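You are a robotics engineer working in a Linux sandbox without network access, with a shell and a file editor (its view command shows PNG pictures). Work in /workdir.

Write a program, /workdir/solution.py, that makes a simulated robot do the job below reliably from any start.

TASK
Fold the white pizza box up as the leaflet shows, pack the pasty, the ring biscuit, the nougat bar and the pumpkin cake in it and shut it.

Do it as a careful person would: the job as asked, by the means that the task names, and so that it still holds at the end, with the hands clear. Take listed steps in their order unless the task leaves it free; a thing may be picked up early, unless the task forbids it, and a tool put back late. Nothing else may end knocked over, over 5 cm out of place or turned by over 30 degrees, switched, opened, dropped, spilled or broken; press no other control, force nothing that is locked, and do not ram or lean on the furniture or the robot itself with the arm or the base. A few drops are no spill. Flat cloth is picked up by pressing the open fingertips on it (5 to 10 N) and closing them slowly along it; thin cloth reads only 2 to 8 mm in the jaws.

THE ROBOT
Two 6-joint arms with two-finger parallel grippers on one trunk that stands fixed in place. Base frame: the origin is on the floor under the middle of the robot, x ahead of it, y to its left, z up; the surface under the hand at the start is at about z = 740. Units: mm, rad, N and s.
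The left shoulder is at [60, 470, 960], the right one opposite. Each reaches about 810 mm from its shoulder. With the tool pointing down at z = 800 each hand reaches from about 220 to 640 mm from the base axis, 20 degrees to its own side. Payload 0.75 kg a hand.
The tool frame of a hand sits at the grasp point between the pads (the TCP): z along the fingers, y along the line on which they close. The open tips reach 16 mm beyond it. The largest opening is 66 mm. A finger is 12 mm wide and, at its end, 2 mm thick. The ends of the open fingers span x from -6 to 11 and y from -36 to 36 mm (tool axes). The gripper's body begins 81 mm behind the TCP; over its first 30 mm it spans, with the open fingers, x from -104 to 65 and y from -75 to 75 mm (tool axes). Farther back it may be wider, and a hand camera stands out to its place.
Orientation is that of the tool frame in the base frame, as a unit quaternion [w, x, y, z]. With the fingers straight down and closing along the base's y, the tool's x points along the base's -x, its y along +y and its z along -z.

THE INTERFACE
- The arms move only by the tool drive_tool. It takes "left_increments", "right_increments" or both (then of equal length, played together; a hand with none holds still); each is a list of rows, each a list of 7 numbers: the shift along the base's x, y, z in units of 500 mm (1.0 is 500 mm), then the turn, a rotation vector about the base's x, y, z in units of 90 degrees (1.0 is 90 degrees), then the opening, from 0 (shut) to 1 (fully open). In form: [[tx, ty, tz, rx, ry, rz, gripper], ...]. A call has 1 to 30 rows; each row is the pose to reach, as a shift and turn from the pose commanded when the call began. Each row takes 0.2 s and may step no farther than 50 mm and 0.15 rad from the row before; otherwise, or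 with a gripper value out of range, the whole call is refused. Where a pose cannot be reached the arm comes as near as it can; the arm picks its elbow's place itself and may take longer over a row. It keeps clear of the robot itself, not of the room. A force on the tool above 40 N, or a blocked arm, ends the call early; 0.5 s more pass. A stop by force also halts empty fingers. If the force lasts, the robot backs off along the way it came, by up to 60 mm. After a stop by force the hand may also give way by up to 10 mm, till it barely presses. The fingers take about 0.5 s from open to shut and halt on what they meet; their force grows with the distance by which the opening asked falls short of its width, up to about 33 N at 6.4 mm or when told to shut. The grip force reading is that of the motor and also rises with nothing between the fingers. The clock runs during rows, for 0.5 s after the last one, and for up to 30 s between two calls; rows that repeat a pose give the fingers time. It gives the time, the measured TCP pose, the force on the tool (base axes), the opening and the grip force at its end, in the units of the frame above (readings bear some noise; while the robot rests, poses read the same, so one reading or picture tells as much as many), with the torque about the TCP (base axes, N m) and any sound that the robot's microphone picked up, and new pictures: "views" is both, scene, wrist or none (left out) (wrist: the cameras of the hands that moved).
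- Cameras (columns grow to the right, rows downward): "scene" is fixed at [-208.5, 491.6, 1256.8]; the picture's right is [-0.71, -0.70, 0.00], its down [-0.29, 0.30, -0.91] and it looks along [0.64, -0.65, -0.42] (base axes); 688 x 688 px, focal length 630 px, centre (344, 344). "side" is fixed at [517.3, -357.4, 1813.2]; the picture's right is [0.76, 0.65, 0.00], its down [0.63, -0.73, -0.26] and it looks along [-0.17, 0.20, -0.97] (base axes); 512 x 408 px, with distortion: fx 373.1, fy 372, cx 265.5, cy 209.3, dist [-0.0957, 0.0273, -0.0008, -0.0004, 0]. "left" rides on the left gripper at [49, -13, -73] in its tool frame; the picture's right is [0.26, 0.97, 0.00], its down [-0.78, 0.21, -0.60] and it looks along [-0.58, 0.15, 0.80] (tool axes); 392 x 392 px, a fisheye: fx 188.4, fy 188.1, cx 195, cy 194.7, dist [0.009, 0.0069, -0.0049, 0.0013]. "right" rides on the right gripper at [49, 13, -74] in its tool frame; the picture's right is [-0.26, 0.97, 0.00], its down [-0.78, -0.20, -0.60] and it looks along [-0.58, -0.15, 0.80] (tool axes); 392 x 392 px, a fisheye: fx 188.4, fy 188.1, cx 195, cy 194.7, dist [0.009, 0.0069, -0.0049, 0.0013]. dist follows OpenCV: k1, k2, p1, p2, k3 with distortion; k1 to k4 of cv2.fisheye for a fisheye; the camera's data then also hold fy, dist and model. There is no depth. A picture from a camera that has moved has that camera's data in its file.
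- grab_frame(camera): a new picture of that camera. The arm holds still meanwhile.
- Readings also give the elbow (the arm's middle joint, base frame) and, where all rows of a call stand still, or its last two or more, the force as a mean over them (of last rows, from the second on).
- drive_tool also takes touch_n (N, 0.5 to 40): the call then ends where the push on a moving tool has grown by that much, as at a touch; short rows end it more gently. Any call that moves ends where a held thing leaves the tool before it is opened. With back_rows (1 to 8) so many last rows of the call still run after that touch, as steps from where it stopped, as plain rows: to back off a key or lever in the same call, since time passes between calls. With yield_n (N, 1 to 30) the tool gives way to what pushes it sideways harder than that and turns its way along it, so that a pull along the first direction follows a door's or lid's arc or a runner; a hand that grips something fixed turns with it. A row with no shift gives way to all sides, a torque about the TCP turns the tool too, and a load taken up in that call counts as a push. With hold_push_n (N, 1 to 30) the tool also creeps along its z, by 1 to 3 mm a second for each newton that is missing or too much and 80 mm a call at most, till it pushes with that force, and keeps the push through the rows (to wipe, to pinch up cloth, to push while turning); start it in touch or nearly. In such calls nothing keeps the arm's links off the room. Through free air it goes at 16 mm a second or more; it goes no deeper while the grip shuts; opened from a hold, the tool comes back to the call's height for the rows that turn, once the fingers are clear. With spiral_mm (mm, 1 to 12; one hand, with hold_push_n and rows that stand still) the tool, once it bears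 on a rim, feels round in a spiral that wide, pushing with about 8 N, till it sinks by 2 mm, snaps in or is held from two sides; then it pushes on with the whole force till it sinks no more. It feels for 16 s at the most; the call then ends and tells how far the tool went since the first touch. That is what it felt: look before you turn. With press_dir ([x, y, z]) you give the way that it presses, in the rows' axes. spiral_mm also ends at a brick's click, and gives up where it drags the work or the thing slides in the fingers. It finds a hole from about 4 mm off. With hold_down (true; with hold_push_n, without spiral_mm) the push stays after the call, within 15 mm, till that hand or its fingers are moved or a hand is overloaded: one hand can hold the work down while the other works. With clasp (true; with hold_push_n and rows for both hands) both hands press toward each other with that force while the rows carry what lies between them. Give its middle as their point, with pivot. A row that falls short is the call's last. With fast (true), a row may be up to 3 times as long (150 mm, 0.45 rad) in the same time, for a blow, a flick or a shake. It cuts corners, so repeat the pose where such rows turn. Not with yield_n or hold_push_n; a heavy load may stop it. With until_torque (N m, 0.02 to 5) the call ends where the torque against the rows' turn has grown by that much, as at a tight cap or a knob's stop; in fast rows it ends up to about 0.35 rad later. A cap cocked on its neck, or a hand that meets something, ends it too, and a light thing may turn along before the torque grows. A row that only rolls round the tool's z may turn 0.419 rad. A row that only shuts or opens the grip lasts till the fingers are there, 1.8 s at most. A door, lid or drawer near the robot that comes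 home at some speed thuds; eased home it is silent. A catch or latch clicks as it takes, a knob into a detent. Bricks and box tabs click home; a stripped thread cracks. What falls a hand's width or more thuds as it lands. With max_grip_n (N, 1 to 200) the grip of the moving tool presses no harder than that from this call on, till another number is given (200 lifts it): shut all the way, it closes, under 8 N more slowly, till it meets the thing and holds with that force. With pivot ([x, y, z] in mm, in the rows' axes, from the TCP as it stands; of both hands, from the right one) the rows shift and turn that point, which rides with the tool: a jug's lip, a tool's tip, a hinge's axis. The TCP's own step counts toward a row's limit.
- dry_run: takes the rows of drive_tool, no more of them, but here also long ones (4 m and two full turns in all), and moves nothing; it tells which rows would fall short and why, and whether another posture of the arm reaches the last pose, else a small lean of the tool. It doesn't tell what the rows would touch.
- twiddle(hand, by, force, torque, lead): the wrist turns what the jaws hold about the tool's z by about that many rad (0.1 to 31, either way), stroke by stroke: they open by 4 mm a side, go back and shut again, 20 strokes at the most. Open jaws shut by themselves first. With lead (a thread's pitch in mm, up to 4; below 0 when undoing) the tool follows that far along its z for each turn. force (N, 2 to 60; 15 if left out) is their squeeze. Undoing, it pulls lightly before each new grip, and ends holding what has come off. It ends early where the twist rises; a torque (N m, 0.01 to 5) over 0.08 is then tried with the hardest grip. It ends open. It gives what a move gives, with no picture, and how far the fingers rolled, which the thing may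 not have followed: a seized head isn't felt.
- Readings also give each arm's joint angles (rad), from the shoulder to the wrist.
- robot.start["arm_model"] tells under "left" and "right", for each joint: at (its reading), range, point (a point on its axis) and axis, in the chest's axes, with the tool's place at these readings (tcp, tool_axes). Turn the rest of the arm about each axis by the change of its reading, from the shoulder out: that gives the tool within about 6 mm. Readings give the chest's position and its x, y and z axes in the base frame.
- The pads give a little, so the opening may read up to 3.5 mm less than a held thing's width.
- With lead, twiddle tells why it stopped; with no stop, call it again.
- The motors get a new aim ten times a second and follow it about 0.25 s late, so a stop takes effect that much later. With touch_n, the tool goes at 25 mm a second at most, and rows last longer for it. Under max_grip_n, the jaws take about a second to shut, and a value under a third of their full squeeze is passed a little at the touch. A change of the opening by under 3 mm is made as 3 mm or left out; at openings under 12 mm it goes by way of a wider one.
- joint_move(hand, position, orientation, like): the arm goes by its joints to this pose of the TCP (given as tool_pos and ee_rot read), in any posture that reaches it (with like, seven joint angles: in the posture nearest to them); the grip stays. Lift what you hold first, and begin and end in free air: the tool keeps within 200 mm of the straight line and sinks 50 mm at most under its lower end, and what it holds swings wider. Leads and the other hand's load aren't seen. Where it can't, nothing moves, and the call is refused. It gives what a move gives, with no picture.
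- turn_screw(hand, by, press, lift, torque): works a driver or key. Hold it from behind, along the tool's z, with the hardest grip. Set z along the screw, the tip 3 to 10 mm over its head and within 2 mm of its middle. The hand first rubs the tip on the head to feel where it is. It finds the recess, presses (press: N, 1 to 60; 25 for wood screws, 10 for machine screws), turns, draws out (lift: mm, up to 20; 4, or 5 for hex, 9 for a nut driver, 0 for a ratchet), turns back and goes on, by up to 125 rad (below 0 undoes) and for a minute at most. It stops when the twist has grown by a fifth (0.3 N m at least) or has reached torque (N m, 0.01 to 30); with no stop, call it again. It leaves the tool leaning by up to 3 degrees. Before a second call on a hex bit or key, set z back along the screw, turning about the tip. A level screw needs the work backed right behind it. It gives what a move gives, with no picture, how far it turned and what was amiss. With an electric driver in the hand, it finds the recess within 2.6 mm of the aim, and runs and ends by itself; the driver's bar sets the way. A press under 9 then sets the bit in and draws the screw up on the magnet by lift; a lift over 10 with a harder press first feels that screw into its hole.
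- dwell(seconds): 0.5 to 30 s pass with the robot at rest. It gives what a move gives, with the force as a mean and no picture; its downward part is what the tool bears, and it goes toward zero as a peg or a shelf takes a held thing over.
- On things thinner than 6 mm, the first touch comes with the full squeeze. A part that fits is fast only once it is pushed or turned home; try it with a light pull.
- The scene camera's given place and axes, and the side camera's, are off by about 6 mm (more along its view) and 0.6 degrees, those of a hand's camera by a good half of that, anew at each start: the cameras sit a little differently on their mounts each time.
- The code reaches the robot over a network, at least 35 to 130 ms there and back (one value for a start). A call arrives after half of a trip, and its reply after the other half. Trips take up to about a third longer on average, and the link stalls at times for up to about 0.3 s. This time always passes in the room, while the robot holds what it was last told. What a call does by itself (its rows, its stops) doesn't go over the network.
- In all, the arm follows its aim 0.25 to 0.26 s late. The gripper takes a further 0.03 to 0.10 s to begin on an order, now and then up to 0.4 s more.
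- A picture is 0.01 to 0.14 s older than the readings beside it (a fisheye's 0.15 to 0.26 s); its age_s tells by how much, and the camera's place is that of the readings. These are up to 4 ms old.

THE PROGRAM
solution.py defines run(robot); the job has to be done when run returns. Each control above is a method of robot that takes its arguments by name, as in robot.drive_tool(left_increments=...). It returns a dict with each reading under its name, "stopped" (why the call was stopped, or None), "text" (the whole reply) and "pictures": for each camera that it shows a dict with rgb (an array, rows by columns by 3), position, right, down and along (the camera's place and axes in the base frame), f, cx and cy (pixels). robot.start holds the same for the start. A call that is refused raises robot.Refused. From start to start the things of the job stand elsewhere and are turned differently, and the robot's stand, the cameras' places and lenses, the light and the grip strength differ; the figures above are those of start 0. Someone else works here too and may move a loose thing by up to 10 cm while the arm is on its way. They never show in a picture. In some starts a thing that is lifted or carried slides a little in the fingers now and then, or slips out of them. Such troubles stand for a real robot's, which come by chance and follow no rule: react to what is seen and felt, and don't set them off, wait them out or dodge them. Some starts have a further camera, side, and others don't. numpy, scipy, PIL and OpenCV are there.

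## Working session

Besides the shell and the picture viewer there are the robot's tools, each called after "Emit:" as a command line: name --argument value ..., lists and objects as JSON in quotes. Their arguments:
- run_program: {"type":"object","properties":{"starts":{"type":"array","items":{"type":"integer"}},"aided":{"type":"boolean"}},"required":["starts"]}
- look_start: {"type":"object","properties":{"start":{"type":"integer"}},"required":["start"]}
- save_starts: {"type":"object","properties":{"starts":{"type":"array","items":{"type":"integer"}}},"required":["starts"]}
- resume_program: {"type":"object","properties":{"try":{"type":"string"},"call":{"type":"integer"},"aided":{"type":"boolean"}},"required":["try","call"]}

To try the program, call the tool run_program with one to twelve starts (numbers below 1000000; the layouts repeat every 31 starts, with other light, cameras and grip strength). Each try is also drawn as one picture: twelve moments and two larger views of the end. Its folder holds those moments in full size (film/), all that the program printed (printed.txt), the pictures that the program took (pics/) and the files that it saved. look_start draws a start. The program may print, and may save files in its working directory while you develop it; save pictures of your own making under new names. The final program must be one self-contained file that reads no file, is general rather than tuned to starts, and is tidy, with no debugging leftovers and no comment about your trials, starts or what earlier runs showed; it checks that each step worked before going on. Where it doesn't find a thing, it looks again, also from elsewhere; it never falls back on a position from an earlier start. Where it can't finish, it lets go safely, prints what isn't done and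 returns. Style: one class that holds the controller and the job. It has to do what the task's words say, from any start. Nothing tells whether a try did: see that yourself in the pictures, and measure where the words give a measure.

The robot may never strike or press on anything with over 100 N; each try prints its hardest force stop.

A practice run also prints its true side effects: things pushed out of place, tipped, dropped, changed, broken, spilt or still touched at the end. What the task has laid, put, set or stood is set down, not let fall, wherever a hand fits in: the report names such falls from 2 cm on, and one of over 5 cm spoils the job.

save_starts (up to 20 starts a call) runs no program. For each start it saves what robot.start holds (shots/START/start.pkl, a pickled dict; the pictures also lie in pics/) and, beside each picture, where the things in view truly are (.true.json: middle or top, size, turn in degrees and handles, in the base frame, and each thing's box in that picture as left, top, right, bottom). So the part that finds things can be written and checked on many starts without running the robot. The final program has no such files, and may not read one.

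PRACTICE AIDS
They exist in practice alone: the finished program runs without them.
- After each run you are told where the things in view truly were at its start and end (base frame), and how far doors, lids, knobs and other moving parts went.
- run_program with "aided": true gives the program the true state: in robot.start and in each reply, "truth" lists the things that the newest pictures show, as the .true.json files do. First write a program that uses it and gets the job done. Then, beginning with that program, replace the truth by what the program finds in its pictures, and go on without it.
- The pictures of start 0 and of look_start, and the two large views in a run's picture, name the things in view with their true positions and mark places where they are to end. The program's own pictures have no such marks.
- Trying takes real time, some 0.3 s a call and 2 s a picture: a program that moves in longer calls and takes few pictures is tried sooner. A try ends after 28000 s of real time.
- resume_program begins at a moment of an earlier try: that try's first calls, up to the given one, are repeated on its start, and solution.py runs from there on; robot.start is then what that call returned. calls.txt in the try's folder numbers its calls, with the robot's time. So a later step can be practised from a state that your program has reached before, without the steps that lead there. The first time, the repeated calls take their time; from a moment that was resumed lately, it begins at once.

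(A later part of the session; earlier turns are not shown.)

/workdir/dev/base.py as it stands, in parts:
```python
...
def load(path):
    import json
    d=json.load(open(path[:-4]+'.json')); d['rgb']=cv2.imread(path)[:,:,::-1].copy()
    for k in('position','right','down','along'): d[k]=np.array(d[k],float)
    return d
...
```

```bash
cd /workdir; cat dev/p_see.py
```

```text
    # ------------------------------------------------------------ calibrating

    def picture(self, name):
        """A new picture of a camera, and where that camera is."""
        return self.view(name, self.call('grab_frame', camera=name)['pictures'][name])

    def view(self, name, picture):
        if name not in SIGN:
            return picture, camera_pose(picture)
        return dict(picture, clear=clear_part(picture, inv(self.mount[name]), self.gap(name))), self.camera(name)

    def fit_freely(self, picture, camera, box):
        """The box's pose in the camera's frame, trusting neither: pose, covariance, hits, share."""
        start = inv(camera) @ box
        x, _, _, _ = fit_outline(picture, lambda x: (twist(x[:6]) @ start @ planar(*x[6:]), self.angles),
                                 [8] * 3 + [0.04] * 3 + [20, 20, 4], (22, 15, 10, 6))
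        start = twist(x[:6]) @ start @ planar(*x[6:])
        x, covariance, hits, share = fit_outline(picture, lambda x: (twist(x) @ start, self.angles),
                                                 [10] * 3 + [0.04] * 3, (4, 3, 3))
        return twist(x) @ start, covariance, hits, share

    def search_box(self, views):
        """Finds the box anywhere on the table, roughly. Returns whether it did."""
        best = (0, None)
        for picture, camera in views:
            for box in box_candidates(picture, camera, self.angles, 3):
                T, _, hits, share = self.fit_freely(picture, camera, box)
                found = camera @ T
                if share > 0.45 and hits > best[0] and found[2, 2] > 0.98 and abs(found[2, 3] - TABLE) < 45:
                    best = (hits, planar(*found[:2, 3], heading(found), TABLE))
        if best[0] > 80:
            self.box = best[1]
        return best[0] > 80

    def adjust(self, sights):
        """Fits the arms' errors and the box's place to sights of the box. Returns each sight's misfit."""
        hands = sorted({sight[0] for sight in sights})
        whiten = [np.linalg.inv(np.linalg.cholesky(covariance + np.diag([0.4] * 3 + [0.0015] * 3) ** 2))
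                  for _, _, _, covariance in sights]

        def residuals(x):
            box = planar(*x[:3], TABLE)
            errors = dict(zip(hands, x[3:].reshape(-1, 18) * ARM_SPREAD))
            parts = []
            for (hand, q, T, _), W in zip(sights, whiten):
                camera = true_tool(hand, q, errors[hand]) @ self.mount[hand] @ twist(errors[hand][12:])
                parts.append(W @ untwist(T @ inv(box) @ camera))
            return np.concatenate(parts + [x[3:]])

        x = np.concatenate([self.box[:2, 3], [heading(self.box)]] + [self.errors[hand] / ARM_SPREAD for hand in hands])
        fit = least_squares(residuals, x, loss='soft_l1', f_scale=2.0, max_nfev=30)
        self.box = planar(*fit.x[:3], TABLE)
        self.errors.update(zip(hands, fit.x[3:].reshape(-1, 18) * ARM_SPREAD))
        return norm(fit.fun[:6 * len(sights)].reshape(-1, 6), axis=1)

    def viewpoints(self, hand):
        """Varied tool poses from which a hand's camera sees the blank."""
        if hand == 'right':
            anchor = self.box
            plan = [(0, -60, 210, 0, 0, 0), (0, 40, 150, -45, 0, 25), (-20, 60, 170, -90, -25, 0),
                    (0, -40, 130, -90, 28, 0), (0, -150, 150, -110, 0, -20), (-40, -260, 140, 20, 0, 0),
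                    (0, -250, 150, 90, -15, -20), (-20, -120, 130, 90, 28, 0), (0, -30, 140, 100, -28, 0),
                    (0, 20, 140, 140, 0, -25), (-30, -80, 130, 170, 0, 0), (-60, -30, 130, 0, -10, -30)]
        else:
            front = apply(self.box, [0, 120, 0])
            anchor = planar(np.clip(front[0] - 40, 300, 420), max(front[1] + 40, 20), 0, TABLE)
            plan = [(0, 80, 230, -90, 0, 0), (-40, 0, 150, -60, 0, 10), (0, -60, 130, -20, -10, 25),
                    (40, -70, 150, -130, -25, 25), (0, -40, 130, -90, 10, 30), (100, 60, 190, -110, -20, 10),
                    (-40, 120, 180, -75, 10, -10), (-20, -80, 140, -160, -10, 30)]
        for x, y, height, turn, lean_x, lean_y in plan:
            R = rexp(rad([-lean_y, lean_x, 0])) @ rz(rad(turn)) @ DOWN
            p = apply(anchor, [x, y, height])
            p[0] = max(p[0], 290 - min(lean_x, 0) * 1.5)
            for _ in range(8):
                if self.reach(hand, pose(R, p)) is not None:
                    yield pose(R, p)
                    break
                p[:2] += 15 * unit((SHOULDER[hand] - p)[:2])

    def calibrate(self):
        """Learns from pictures of the flat blank how the hands truly stand against their readings."""
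        views = [self.view(name, picture) for name, picture in self.robot.start['pictures'].items()]
        for hand in SIGN:
            self.synchronise(hand)
        self.park('left')
        if not self.search_box(views):
            self.find_box()
        for _ in range(3):
            sights = []
            for hand in ('right', 'left'):
                for T in list(self.viewpoints(hand)):
                    self.travel(hand, T)
                    picture, camera = self.picture(hand)
                    seen, covariance, hits, share = self.fit_freely(picture, camera, self.box)
                    if hits > 50 and share > 0.5:
                        sights.append((hand, self.joints(hand), seen, covariance))
                        misfit = self.adjust(sights)
                self.park(hand)
            good = [sight[0] for sight, miss in zip(sights, misfit) if miss < 6] if sights else []
            if good.count('right') >= 9 and good.count('left') >= 5:
                self.adjust([sight for sight, miss in zip(sights, misfit) if miss < 6])
                return
            self.errors = {hand: np.zeros(18) for hand in SIGN}
            self.find_box()
        raise Trouble('the pictures of the blank do not agree')

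    def find_box(self):
        """Looks for the box all over the table, from several places."""
        for y in (-300, -120, -450):
            self.travel('right', pose(DOWN, [340, y, TABLE + 260]), over=160)
            if self.search_box([self.picture(name) for name in self.robot.start['pictures'] if name != 'left']):
                return
        raise Trouble('the box is not to be seen')
```

```bash
cd /workdir; cat dev/p_job.py
```

```text
    # ------------------------------------------------------------ working at a crease

    def best_turn(self, hand, paths):
        """Which of two ways round (1 or -1) suits the wrist for paths(turn)."""
        strain, turn = min((self.strain(hand, paths(turn)), turn) for turn in (1, -1))
        if not np.isfinite(strain):
            raise Trouble(f'the {hand} hand can not reach its work')
        return turn

    def land(self, hand, at, opening, force, high=75):
        """Sets a fingertip down and presses it on; at(height) gives the poses."""
        self.travel(hand, at(high), opening)
        self.line(hand, at(7), opening, step=18, learn=True)
        self.settle(hand, at(6))
        self.follow(hand, [at(z) for z in (3, 0, -1.5, -1.5, 0, 0)], press=np.array([0, 0, 0, 0, 0.6, 1]) * force)

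    def leave(self, hand, at, high=75):
        self.follow(hand, [at(2), at(4), at(6)] + between(at(6), at(high), 25, 0.1))
        if hand in self.unsure:
            self.synchronise(hand)

    def work(self, hand, at, way, force, grip=15, pace=1.0):
        """Goes through (lean, opening) pairs with one fingertip pressed on; at(lean, opening) gives the poses."""
        steps = [way[0]]
        for a, b in zip(way, way[1:]):
            n = int(np.abs(np.subtract(a, b)).max() / 4.5 / pace) + 1
            steps += list(np.linspace(a, b, n + 1)[1:])
        path = [at(*step) for step in steps[1:] + steps[-1:]]
        self.follow(hand, path, [step[1] for step in steps], press=force, max_grip_n=grip)

    def insist(self, hand, path, openings, force):
        """Follows a path against a resistance, aiming beyond it by what the soft joints give."""
        beyond = np.zeros(3)
        for T, opening in zip(path, openings):
            self.line(hand, pose(p=beyond) @ T, opening, step=5, hold=1, press=force, onward=True)
            beyond = np.clip(beyond + 0.8 * (T - self.tool(hand))[:3, 3], -22, 22)

    def straddle(self, name, inside, y, turn):
        """Poses with one fingertip on the card so far inside a crease, by lean, opening and height."""
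        frame = self.box @ crease(name)
        return lambda lean, opening, z=0: frame @ astride(-inside, y, CARD + z, lean, opening, turn)

    def stroke(self, name, at, length, inside, squeeze, peak):
        """Pinches a low panel's edge against the pressed fingertip and rolls the hand, which bends the crease."""
        hand, first, rest = 'right', -1.9, rad(self.angles[name])
        flat = rest < rad(4)
        height, out = length * np.sin(rest), length * np.cos(rest)
        width = inside + out + height * np.tan(rad(first - 6))
        self.follow(hand, [at(first, width)] * 6, [width - (7 if flat else 3)] * 6, press=PRESS, onward=True,
                    max_grip_n=10 if flat else squeeze)
        self.tell(f'close {width:.1f}', hand, name)
        gap = max(self.gap(hand), width - (4 if flat else 1))
        inside = max(inside + gap + 0.7 - width, 2)
        ahead = 0 if flat else np.arctan2(height, inside + out) - rad(first)

        def span(lean):
            a = ahead + rad(lean)
            return (inside * np.cos(a) + np.sqrt(length**2 - (inside * np.sin(a)) ** 2)) * np.cos(ahead)

        top = min(48, deg(np.arctan2(length * np.sin(rad(peak)), inside + length * np.cos(rad(peak))) - ahead) - 6)
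        parts = [(np.linspace(first, top, 17)[1:], squeeze)]
        if flat:
            parts = [(first + np.cumsum([0.4, 0.4, 0.5, 0.5, 0.7, 0.9, 1.1, 1.3, 1.5, 1.5, 1.5, 1.7, 2]), 10),
                     (np.arange(14, 49, 2.0), squeeze)]
        for leans, grip in parts:
            widths = gap + span(leans) - span(first)
            self.follow(hand, [at(*step) for step in zip(leans, widths)], [widths[-1] - (6 if flat else 4)] * len(leans),
                        press=PRESS, onward=True, max_grip_n=grip)
            self.tell(f'roll {leans[-1]:.0f} {widths[-1]:.1f}', hand, name)
            if self.gap(hand) < widths[-1] - 4.5:
                break
        self.work(hand, at, [(leans[-1], self.gap(hand)), (max(leans[-1] - 14, 0), min(self.gap(hand) + 9, OPEN)),
                             (-1, OPEN)], PRESS)

    def sweep(self, name, at, length, inside, peak, hold):
        """Closes the outer finger under a half-raised panel and leans over with it, up to an angle."""
        hand, way = 'right', [(-1, OPEN)]
        for angle in np.linspace(self.angles[name], peak, 8):
            lean = np.interp(angle, [64, 103, 145, 172], [-1, 38, 38, 20])
            way.append((lean, min(pushing_gap(length, inside, angle, lean), OPEN)))
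        self.work(hand, at, way, PRESS, grip=10)
        if hold:
            self.call('dwell', seconds=hold)
        self.tell(f'swept {way[-1][1]:.1f}', hand, name)
        lean, gap = way[-1]
        self.work(hand, at, [way[-1], (np.interp(peak, [72, 111], [-1, 34]), min(gap + 18, OPEN)), (-1, OPEN)], PRESS)

    def fold(self, name, length, peak, hold=0, y=0):
        """Bends a panel up from the table and on to a peak angle, from which it springs back."""
        hand, squeeze, before = 'right', 4, -90
        turn = self.best_turn(hand, lambda turn: [self.straddle(name, 12, y, turn)(lean, 50) for lean in (-2, 25, 52)])
        for count in range(10):
            self.locate(hand)
            rest = self.angles[name]
            if rest > springback(peak) - 3:
                return
            squeeze, before = squeeze + (rest < before + 3), rest
            inside = min(62 - length * np.cos(rad(rest)), length - 2, 45)
            enough = peak <= 115 + inside or inside > length - 7
            at = self.straddle(name, inside, y, turn)
            self.land(hand, lambda z: at(-1.9, OPEN, z), OPEN, PRESS, 45 if count else 75)
            self.tell(f'down {inside:.1f} rest {rest:.0f}', hand, name)
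            if rest < 34:
                self.stroke(name, at, length, inside, squeeze, peak)
            else:
                self.sweep(name, at, length, inside, peak if enough else 115 + inside, hold * enough)
            self.leave(hand, lambda z: at(-1, OPEN, z), 45 if rest < 34 else 75)
        raise Trouble(f'the {name} does not come up')

    def nudge(self, name):
        """Pushes a side wall upright again."""
        hand = 'right'
        self.locate(hand)
        turn = self.best_turn(hand, lambda turn: [self.straddle(name, 32, 0, turn)(lean, 50) for lean in (-2, 30)])
        at = self.straddle(name, 32, 0, turn)
        self.land(hand, lambda z: at(-1, OPEN, z), OPEN, PRESS)
        self.sweep(name, at, WALL, 32, 97, 2)
        self.leave(hand, lambda z: at(-1, OPEN, z))

    def drag(self, target):
        """Slides the box to a place on the table with both fingertips pressed on its base."""
        hand = 'right'

        def at(box, turn, z=0):
            return box @ planar(0, -35, 90) @ astride(-30, 0, CARD + z, 0, 60, turn)

        boxes = between(self.box, target, 14, 0.04) + [target]
        turn = self.best_turn(hand, lambda turn: [at(box, turn) for box in [self.box] + boxes])
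        self.land(hand, lambda z: at(self.box, turn, z), 60, 12)
        self.follow(hand, [at(box, turn) for box in boxes], press=12)
        self.leave(hand, lambda z: at(target, turn, z))
        self.box = target

    def fold_ear(self, name):
        """Swings an ear in with one fingertip, turning about the other, which is pressed on the wall beside it."""
        hand, su, sv = 'right', 1 if 'left' in name else -1, 1 if 'front' in name else -1
        way = np.array([(-5, 66), (-20, 48), (-12, 24), (30, 14), (70, 22), (74, 45), (72, 64)])
        self.locate(hand)
        splay, high = max(-self.angles[name] - 4, 0), 75

        def at(swing, opening, z=0, turn=None, out=0):
            frame = planar(su * (37.3 + out + 0.25 * max(z - 6, 0)), sv * 132.8, 90 - su * (90 + sv * swing))
            return self.box @ frame @ astride(0, 0, CARD + z, 3.5, opening, turn or chosen)

        chosen = self.best_turn(hand, lambda turn: [at(*step, turn=turn) for step in way])
        if splay:
            wide = partial(at, out=min(8 + 0.6 * splay, 30))
            self.land(hand, partial(wide, *way[0]), OPEN, PRESS)
            self.tell('wide down', hand, 'front wall')
            self.work(hand, wide, [way[0], (-5, 8), way[0]], PRESS, grip=20)
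            self.tell('wide done', hand, 'front wall')
            self.follow(hand, [wide(*way[0], z) for z in (2, 4, 7)])
            high = 7
        self.land(hand, partial(at, *way[0]), OPEN, PRESS, high)
        self.tell('ear down', hand, 'front wall')
        for leg in zip(way, way[1:]):
            self.work(hand, at, leg, PRESS, grip=20, pace=0.8)
        self.call('dwell', seconds=4)
        self.tell('ear peak', hand, 'front wall')
        self.work(hand, at, [way[-1], (60, 12)], PRESS, grip=20)
        self.leave(hand, partial(at, 60, 12))

    def press_ear(self, name, tilt):
        """Bends a back ear on toward its side wall, so that it springs back no farther than square."""
        hand, su = 'right', 1 if 'left' in name else -1
        way = np.array([(0, 30, 0), (30, 22, 0), (70, 24, 0), (72, 45, 0), (68, 64, 0), (66, 64, tilt)])
        self.locate(hand)

        def at(swing, opening, tip, z=0, turn=None):
            frame = planar(su * 37.3, -132.8, 90 - su * (90 - swing))
            return self.box @ frame @ astride(0, 0, CARD + z + 0.08 * tip, 3.5, opening, turn or chosen, -su * tip)

        chosen = self.best_turn(hand, lambda turn: [at(*step, turn=turn) for step in way])
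        self.land(hand, partial(at, *way[0]), way[0][1], PRESS)
        for leg in zip(way, way[1:]):
            self.work(hand, at, leg, PRESS, grip=20, pace=0.8)
            self.tell(f'{leg[1]}', hand, 'back wall')
        self.call('dwell', seconds=4)
        self.work(hand, at, [way[-1], way[-2], (60, 12, 0)], PRESS, grip=20)
        self.leave(hand, partial(at, 60, 12, 0))

    def roll_over(self):
        """The right hand stands the front wall up, the left one hooks the inner wall down, the right one shuts it."""
        name = 'front wall'
        self.locate('right')
        frame = self.box @ crease(name)
        turn = 1 if (frame @ astride(0, 0, 0, 0, 0, 1))[0, 0] < 0 else -1
        start = min(67 - 51.7 * np.cos(rad(self.angles[name])), 32)

        def cage(lean, opening, z=0, inside=start):
            return frame @ astride(-inside + np.clip(0.3 * (z - 8), 0, 10), -45, CARD + z, lean, opening, turn)

        def hook(x, z, opening):
            return frame @ astride(x, 50, z, -30, opening, -turn, 15)

        def holding(lean, angle=89, inside=start):
            return lean, min(pushing_gap(51.7, inside, angle, lean), OPEN)

        self.land('right', partial(cage, -1, OPEN), OPEN, PRESS, high=100)
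        self.tell('down', 'right', name)
        self.work('right', cage, [(-1, OPEN), holding(0, 60), holding(8, 70), holding(22, 80), holding(35, 88),
                                  holding(45)], PRESS, grip=10)
        self.tell('held', 'right', name)
        self.travel('left', hook(-30, 120, OPEN), OPEN, over=130)
        self.line('left', hook(-48, 84, OPEN), learn=True)
        self.settle('left', hook(-48, 80, OPEN))
        self.mark('over')
        beyond = np.zeros(3)
        for x, z, opening, force in ((-48, 64, 66, 0), (-48, 52, 66, 4), (-48, 46, 66, 9), (-48, 42, 66, 13),
                                     (-48, 38, 64, 16), (-47, 33, 60, 17), (-43, 27, 53, 13), (-37, 22, 45, 8),
                                     (-30, 18, 37, 6), (-25, 15, 31, 5), (-23, 14, 29, 4)):
            T = hook(x, z, opening)
            self.line('left', pose(p=beyond) @ T, opening, step=5, hold=1, press=force, onward=True, max_grip_n=20)
            beyond[:2] = np.clip(beyond + 0.5 * (T - self.tool('left'))[:3, 3], -12, 12)[:2]
            self.tell(f'{x} {z} {beyond}', 'left', name)
        self.mark('hooked')
        self.follow('right', [cage(*holding(45, 89, a), 0, a) for a in (start, 33, 35, 36)],
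                    [holding(45, 89, a)[1] for a in (start, 33, 35, 36)], press=4, onward=True)
        self.tell('slid', 'right', name)
        self.work('right', partial(cage, inside=36), [holding(lean, 89, 36) for lean in (45, 30, 15, 0)], 10)
        self.tell('upright', 'right', name)
        way = ((-27, 18, 40), (-30, 26, 46), (-28, 36, 52), (-24, 48, 54), (-18, 64, 54), (-8, 90, 54), (20, 140, 54))
        self.follow('left', [hook(*step) for step in way], [step[2] for step in way], onward=True)
        self.tell('left away', 'right', name)
        self.mark('away')
        for inside in (29, 23, 18, 14):
            self.line('right', cage(0, inside + 1.5, 0, inside), inside + 1.5, step=3, hold=1, press=4, onward=True,
                      max_grip_n=20)
            self.tell(f'a {inside}', 'right', name)
        self.click(frame, turn)

    def click(self, frame, turn):
        """Squeezes the doubled front wall and rocks it, until its tabs drop into their slots."""
        def at(lean, opening, z=0):
            across = opening * np.array([np.cos(rad(lean)), np.sin(rad(lean))])
            return frame @ astride(2 - across[0], -45, CARD + z + max(-across[1], 0), lean, opening, turn)

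        self.heard = ''
        for lean in (0, -3, -6, 0, 5, 10, 0, -6, 0, 5, 10, 0):
            self.line('right', at(lean, self.gap('right')), 0, step=3, hold=2, press=2, onward=True, max_grip_n=200)
            self.tell(f'r {lean}', 'right', 'front wall')
            if lean == 0 and 'click' in self.heard:
                break
        self.line('right', at(0, 30, 1) @ pose(p=[0, 0, 0]), 30, hold=2, onward=True)
        self.leave('right', lambda z: frame @ astride(-17, -45, CARD + z, 0, 30, turn))

    def carry(self, target):
        """Slides the box to a place on the table, holding it by its doubled front wall."""
        hand = 'right'

        def at(box, turn, z=0, opening=0):
            return box @ crease('front wall') @ astride(-2 - opening / 2, 0, 22 + z, 0, opening, turn)

        boxes = between(self.box, target, 14, 0.04) + [target]
        turn = self.best_turn(hand, lambda turn: [at(box, turn) for box in [self.box] + boxes])
        self.travel(hand, at(self.box, turn, 55), 36)
        self.line(hand, at(self.box, turn), 36, learn=True)
        self.line(hand, at(self.box, turn), 0, hold=3, onward=True, max_grip_n=20)
        self.follow(hand, [at(box, turn) for box in boxes])
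        self.line(hand, at(target, turn), 36, hold=2, onward=True)
        self.leave(hand, partial(at, target, turn), 55)
        self.box = target

    def side_grip(self, z=0):
        """The pose in which the left hand holds the near side wall, leaning toward the front."""
        return self.box @ crease('front wall') @ abreast(-62 + 0.6 * z, HALF_WIDTH, 28 + z, 38)

    def hold_box(self):
        self.travel('left', self.side_grip(60), 34, over=130)
        self.line('left', self.side_grip(), 34, learn=True)
        self.settle('left', self.side_grip())
        self.line('left', self.side_grip(), 0, hold=3, onward=True, max_grip_n=20)
        self.follow('left', [self.side_grip()] * 3, press=[4, 8, 12], onward=True)

    def push(self, back, lid, along, lean, off=0):
        """The pose in which the right fingertips touch the lid's outside, so far along from its crease."""
        P = self.box @ panel_poses({'back wall': back, 'lid': lid})['lid'] @ crease('lid')
        T = self.box @ crease('back wall') @ abreast(0, 0, 0, lean)
        T[:3, 3] += apply(P, [along, 0, -off]) - apply(T, TIP + [4.5, 0, 0])
        return T

    def raise_back(self):
        """Lifts the lid by a wing, close to its crease, which bends the back wall up."""
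        hand = 'right'

        def at(angle, lean, z=0, forward=0):
            T = self.box @ crease('back wall') @ abreast(0, 0, 0, -lean)
            T[:3, 3] = apply(self.box @ planar(0, forward, 0) @ panel_poses({'back wall': angle})['lid'],
                             [-87.1, -192, 26]) - z * T[:3, 2]
            return T

        self.travel(hand, at(0, 0, 55), 34)
        self.line(hand, at(0, 0), 34, learn=True)
        self.settle(hand, at(0, 0))
        self.line(hand, at(0, 0), 0, hold=3, onward=True, max_grip_n=18)
        for angle, lean, forward in ((10, 3, 0), (20, 8, 0), (32, 16, 0), (45, 25, 0), (60, 33, 0), (75, 40, 0), (85, 46, 0)):
            self.line(hand, at(angle, lean, 0, forward), onward=True, step=4)
            self.tell(f'{angle}', hand, 'back wall')
        self.call('dwell', seconds=3)
        self.follow(hand, [at(angle, min(angle - 12, 46)) for angle in range(85, 49, -5)], onward=True)
        self.line(hand, at(50, 38), 34, hold=2, onward=True)
        self.leave(hand, partial(at, 50, 38), 60)
```

```bash
cd /workdir; cat runs/085_start1/solution.py; echo ------; cat runs/086_start1/solution.py; echo -----; cat runs/087_start1/solution.py; cat runs/087_start1/out.txt
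```

```text
import sys; sys.path.insert(0,'/workdir/dev')
from har import *
@main
def run(robot):
    c=Dev(robot,('084_start1',462));h='right';c.show=('P','L','K','Rw','Lw');c.locate()
    F=c.box@crease('back wall');FF=c.box@crease('front wall')
    c.follow('left',[c.side_grip()]*3,press=[8,4,0],onward=True)
    c.line('left',c.side_grip(),34,hold=2,onward=True)
    c.follow('left',[c.side_grip(z) for z in(10,25,45)]+[FF@abreast(x,y,z,40) for x,y,z in((-10,85,80),(20,70,80),(30,35,72),(30,0,66))])
    c.locate();F=c.box@crease('back wall');FF=c.box@crease('front wall')
    c.line('left',FF@abreast(14,0,40,40),60);c.line('left',FF@abreast(4,0,36,40),60,learn=True);c.picture('left');c.tell('left off','left','front wall');c.mark('braced')
    way=[(250,85),(225,90),(205,100),(185,112),(165,125),(140,140),(115,152),(95,160),(75,166),(62,135),(48,100),(34,72),(24,72),(14,72),(6,72),(0,72),(-5,72),(-10,72)]
    turn=c.best_turn(h,lambda t:[F@astride(x,0,z,-45,66,t) for x,z in way]);say(turn)
    R=lambda x,z,l=-45:F@astride(x,0,z,l,66,turn)
    c.travel(h,R(265,170),66,over=230);c.line(h,R(*way[0]))
    for part in(way[1:9],way[9:12],way[12:16],way[16:]):
        if c.follow(h,[R(*w) for w in part],onward=True): return
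        c.picture('right');c.tell('up',h,'back wall')
    c.mark('low')
    for x in(-15,-20,-27,-35,-43):
        if c.line(h,R(x,72),step=3,onward=True,hold=1): break
        c.tell(f'{x}',h,'back wall')
        if abs(c.now['right_force'][1])>14: break
    c.picture('left');c.mark('24')
------
import sys; sys.path.insert(0,'/workdir/dev')
from har import *
@main
def run(robot):
    c=Dev(robot,('085_start1',485));h='right';c.show=('P','L','K','Rw','Lw');c.locate()
    F=c.box@crease('back wall');FF=c.box@crease('front wall');turn=1
    R=lambda x,z,l=-45:F@astride(x,0,z,l,66,turn)
    def T(d,p,off=3,r=24):
        P=panel_poses({'back wall':90,'lid':90-d,'lid flap':p})['lid flap']@crease('lid flap')
        x,y,z=apply(inv(crease('front wall'))@P,[r,0,-off]);return FF@abreast(x,0,z,45)
    c.follow('left',[FF@abreast(x,0,z,45) for x,z in((15,45),(28,70),(32,100),(28,130),(12,145))]+[T(28,55,10)],[40]*6,onward=True)
    c.settle('left',T(28,55,10))
    c.picture('left');c.tell('over','left','front wall');c.mark('over')
    for d,p in((28,58),(26,72),(23,88),(20,100),(18,108),(14,107),(10,104)):
        c.line('left',T(d,p),step=4,onward=True,hold=1)
        c.tell(f'{d} {p}','left','front wall')
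    c.line(h,R(-44,53+45*np.tan(rad(9))),step=4,onward=True,hold=1);c.tell('follow',h,'back wall');c.mark('tucked')
    c.follow('left',[FF@abreast(x,0,z,45) for x,z in((-6,65),(0,68),(10,75),(25,85))],onward=True);c.tell('left off',h,'back wall')
    for l,z,f in((-38,57,2),(-30,53,5),(-30,52,10)):
        c.line(h,R(2-66*np.cos(rad(l)),z,l),step=3,onward=True,hold=2,press=f);c.tell(f'press {f}',h,'back wall')
    c.picture('left');c.mark('pressed')
    c.follow(h,[R(-55+0.3*k,53+k,-30) for k in(0,2,4,7,10,20,40,60)],onward=True);c.tell('free',h,'back wall')
    c.call('dwell',seconds=10);c.picture('left');c.tell('free',h,'back wall');c.mark('end')
-----
import sys; sys.path.insert(0,'/workdir/dev')
from har import *
@main
def run(robot):
    c=Dev(robot,('086_start1',490));h='right';c.show=('P','L','K','Rw','Lw');c.locate()
    F=c.box@crease('back wall');FF=c.box@crease('front wall');turn=1
    R=lambda x,z,l=-45:F@astride(x,0,z,l,66,turn)
    def T(d,p,off=3,r=24):
        P=panel_poses({'back wall':90,'lid':90-d,'lid flap':p})['lid flap']@crease('lid flap')
        x,y,z=apply(inv(crease('front wall'))@P,[r,0,-off]);return FF@abreast(x,0,z,45)
    c.follow('left',[T(d,p) for d,p in((28,58),(27,65),(26,72),(24.5,80),(23,88),(22,96),(21,103),(21,107))],onward=True);c.tell('bent','left','front wall')
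    for d in(18,15,12,9):
        c.line(h,R(-45,52+46*np.tan(rad(d))),step=2,onward=True,hold=1);c.tell(f'right {d}',h,'back wall')
        if d>9: c.line('left',T(d,107,r=22),step=4,onward=True,hold=1);c.tell(f'left {d}','left','front wall')
    c.mark('tucked')
    c.follow('left',[FF@abreast(x,0,z,45) for x,z in((-7,68),(0,70),(10,75),(25,85))],onward=True);c.tell('left off',h,'back wall')
    for l,z,f in((-38,57,2),(-30,53,5),(-30,52,10)):
        c.line(h,R(2-66*np.cos(rad(l)),z,l),step=3,onward=True,hold=2,press=f);c.tell(f'press {f}',h,'back wall')
    c.picture('left');c.mark('pressed')
    c.follow(h,[R(-55+0.5*k,53+k,-30) for k in(0,2,4,7,10,20,40,60,90,120)],onward=True);c.tell('free',h,'back wall')
    c.call('dwell',seconds=10);c.picture('left');c.tell('free',h,'back wall');c.mark('end')
bent [-14.7  18.8  94.5] [-14.4 -21.2  94.6] g 40.0 0.0 F [0. 0. 0.] K86 L69 Lw95? Rw90 P99 box [ 396.2 -192.4] 3
right 18 [-44.7   1.6  68.8] [ 1.9  2.3 22.2] g 65.9 1.0 F [-2. -4.  2.] K86 L75 Lw95? Rw90 P102 box [ 397.  -192.4] 3
left 18 [-12.2  19.   86.1] [-12.1 -21.   86.1] g 40.0 0.0 F [-4.  5.  1.] K86 L75 Lw95? Rw90 P98 box [ 397.  -192.4] 3
right 15 [-45.    1.8  67.1] [ 1.4  2.8 20.4] g 65.9 1.1 F [ 1. -4.  4.] K86 L77 Lw95? Rw90 P100 box [ 397.2 -192.4] 3
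left 15 [-10.   19.2  74.5] [ -9.7 -20.8  74.4] g 40.0 0.0 F [0. 1. 1.] K86 L77 Lw95? Rw90 P99 box [ 397.2 -192.4] 3
right 12 [-44.3   2.2  64.9] [ 2.   3.2 18.1] g 65.9 0.7 F [-0. -2.  3.] K86 L79 Lw95? Rw90 P101 box [ 397.4 -191.6] 3
left 12 [-10.4  20.4  66.2] [-10.2 -19.6  66.1] g 40.0 0.0 F [ 1.  0. -0.] K86 L79 Lw95? Rw90 P101 box [ 397.4 -191.6] 3
right 9 [-45.    2.2  61.3] [ 1.3  2.8 14.5] g 65.9 1.3 F [ 1. -0.  1.] K87 L83 Lw95? Rw90 P102 box [ 397.8 -192.4] 3
MARK tucked 498 t 1005.5
left off [-44.9   2.   61.2] [ 1.2  2.6 14.6] g 65.6 0.0 F [2. 0. 0.] K87 L83 Lw95? Rw90 P92 box [ 397.8 -192.4] 3
press 2 [-47.3   1.9  56.4] [ 4.4  2.5 16. ] g 65.6 0.2 F [-0. -1. -1.] K88 L88 Lw95? Rw90 P91 box [ 395.  -190.2] 2
press 5 [-49.7   1.9  51.3] [ 7.   2.4 18.4] g 65.6 0.1 F [ 1. -0. -1.] K90 L91 Lw95? Rw90 P89 box [ 394.  -188.4] 2
press 10 [-50.2   1.8  51. ] [ 6.8  2.7 18. ] g 65.9 0.8 F [ 1. -3.  9.] K91 L91 Lw95? Rw90 P89 box [ 395.  -187.6] 2
MARK pressed 503 t 1011.2
free [  8.9   2.7 173.7] [ 65.7   4.  140.8] g 65.6 0.0 F [ 4.  1. -1.] K90 L92 Lw94 Rw90 P89 box [ 395.  -187.6] 2
free [  9.4   2.2 174.2] [ 66.1   3.4 141.3] g 65.6 0.0 F [ 3. -0. -1.] K90 L92 Lw94 Rw90 P89 box [ 395.  -187.6] 2
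MARK end 506 t 1024.8
```

```bash
cd /workdir; cat dev/lay.py; ls shots/0 shots/0/pics; python3 -c "
import json
for t in json.load(open('shots/0/pics/000_side.true.json')) if isinstance(json.load(open('shots/0/pics/000_side.true.json')),list) else json.load(open('shots/0/pics/000_side.true.json')).get('things',[]):
    if 'pizza box ' not in t['name']: print(t)
"
```

```text
import sys,json,glob; sys.path.insert(0,'/workdir/dev')
from base import *
def truth(i):
    T={}
    for f in glob.glob(f'/workdir/shots/{i}/pics/*.true.json'):
        d=json.load(open(f));d=d if isinstance(d,list) else d.get('things',d)
        for t in d: T[t['name']]=t
    return T
if __name__=='__main__':
    W=np.full((4*400,8*300,3),255,np.uint8);names=set()
    for i in range(31):
        T=truth(i);names|=set(T);im=np.full((400,300,3),255,np.uint8);P=lambda p:np.int32(np.c_[(np.array(p)[:,0]-50)/3,(500-np.array(p)[:,1])/3])
        B=true_box(T)
        for n in NAMES: cv2.polylines(im,[P(app(B,np.c_[PANELS[n][3],np.zeros(len(PANELS[n][3]))]))],True,(0,0,0))
        for n,t in T.items():
            if 'pizza' in n: continue
            a,b=t['size'][:2];Q=np.array([[a,b,0],[-a,b,0],[-a,-b,0],[a,-b,0]])/2
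            cv2.polylines(im,[P(app(pose(rz(rad(t['yaw'])),t['centre']),Q))],True,(0,0,255) if 'leaf' in n else (255,0,0))
        cv2.circle(im,tuple(map(int,P([[60,470]])[0])),int(700/3),(0,180,0));cv2.circle(im,tuple(map(int,P([[60,-470]])[0])),200,(0,180,180));cv2.line(im,(38,0),(38,400),(150,150,150))
        cv2.putText(im,str(i),(200,20),0,.7,(0,0,0),2);cv2.rectangle(im,(0,0),(299,399),(0,0,0));W[i//8*400:i//8*400+400,i%8*300:i%8*300+300]=im
    cv2.imwrite('dev/m1.png',cv2.resize(W,None,fx=.8,fy=.8,interpolation=cv2.INTER_AREA));print([n for n in names if 'pizza' not in n])
shots/0:
pics
start.pkl

shots/0/pics:
000_left.json
000_left.png
000_left.true.json
000_right.json
000_right.png
000_right.true.json
000_scene.json
000_scene.png
000_scene.true.json
000_side.json
000_side.png
000_side.true.json
{'name': 'white pizza box', 'centre': [334.0, -266.0, 741.0], 'size': [182.0, 191.0, 2.0], 'yaw': 175.0, 'tilt': 0, 'foot_top_z': [740.0, 742.0], 'box': [191, 194, 282, 284]}
{'name': 'pasty', 'centre': [455.0, 237.0, 754.0], 'size': [76.0, 40.0, 20.0], 'yaw': -5.0, 'tilt': 0, 'foot_top_z': [744.0, 764.0], 'box': [360, 133, 383, 155]}
{'name': 'ring biscuit', 'centre': [432.0, 163.0, 753.0], 'size': [55.0, 55.0, 18.0], 'yaw': -9.0, 'tilt': 0, 'foot_top_z': [744.0, 762.0], 'box': [344, 146, 363, 162]}
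{'name': 'nougat bar', 'centre': [439.0, 93.0, 753.0], 'size': [80.0, 30.0, 18.0], 'yaw': -12.0, 'tilt': 0, 'foot_top_z': [744.0, 762.0], 'box': [330, 158, 354, 184]}
{'name': 'pumpkin cake', 'centre': [421.0, 37.0, 754.0], 'size': [60.0, 34.0, 20.0], 'yaw': -7.0, 'tilt': 0, 'foot_top_z': [744.0, 764.0], 'box': [315, 169, 337, 192]}
{'name': 'box leaflet', 'centre': [637.0, -279.0, 873.0], 'size': [420.0, 193.0, 265.0], 'yaw': -80.0, 'tilt': 0, 'foot_top_z': [740.0, 1005.0], 'box': [246, 230, 398, 420]}
```

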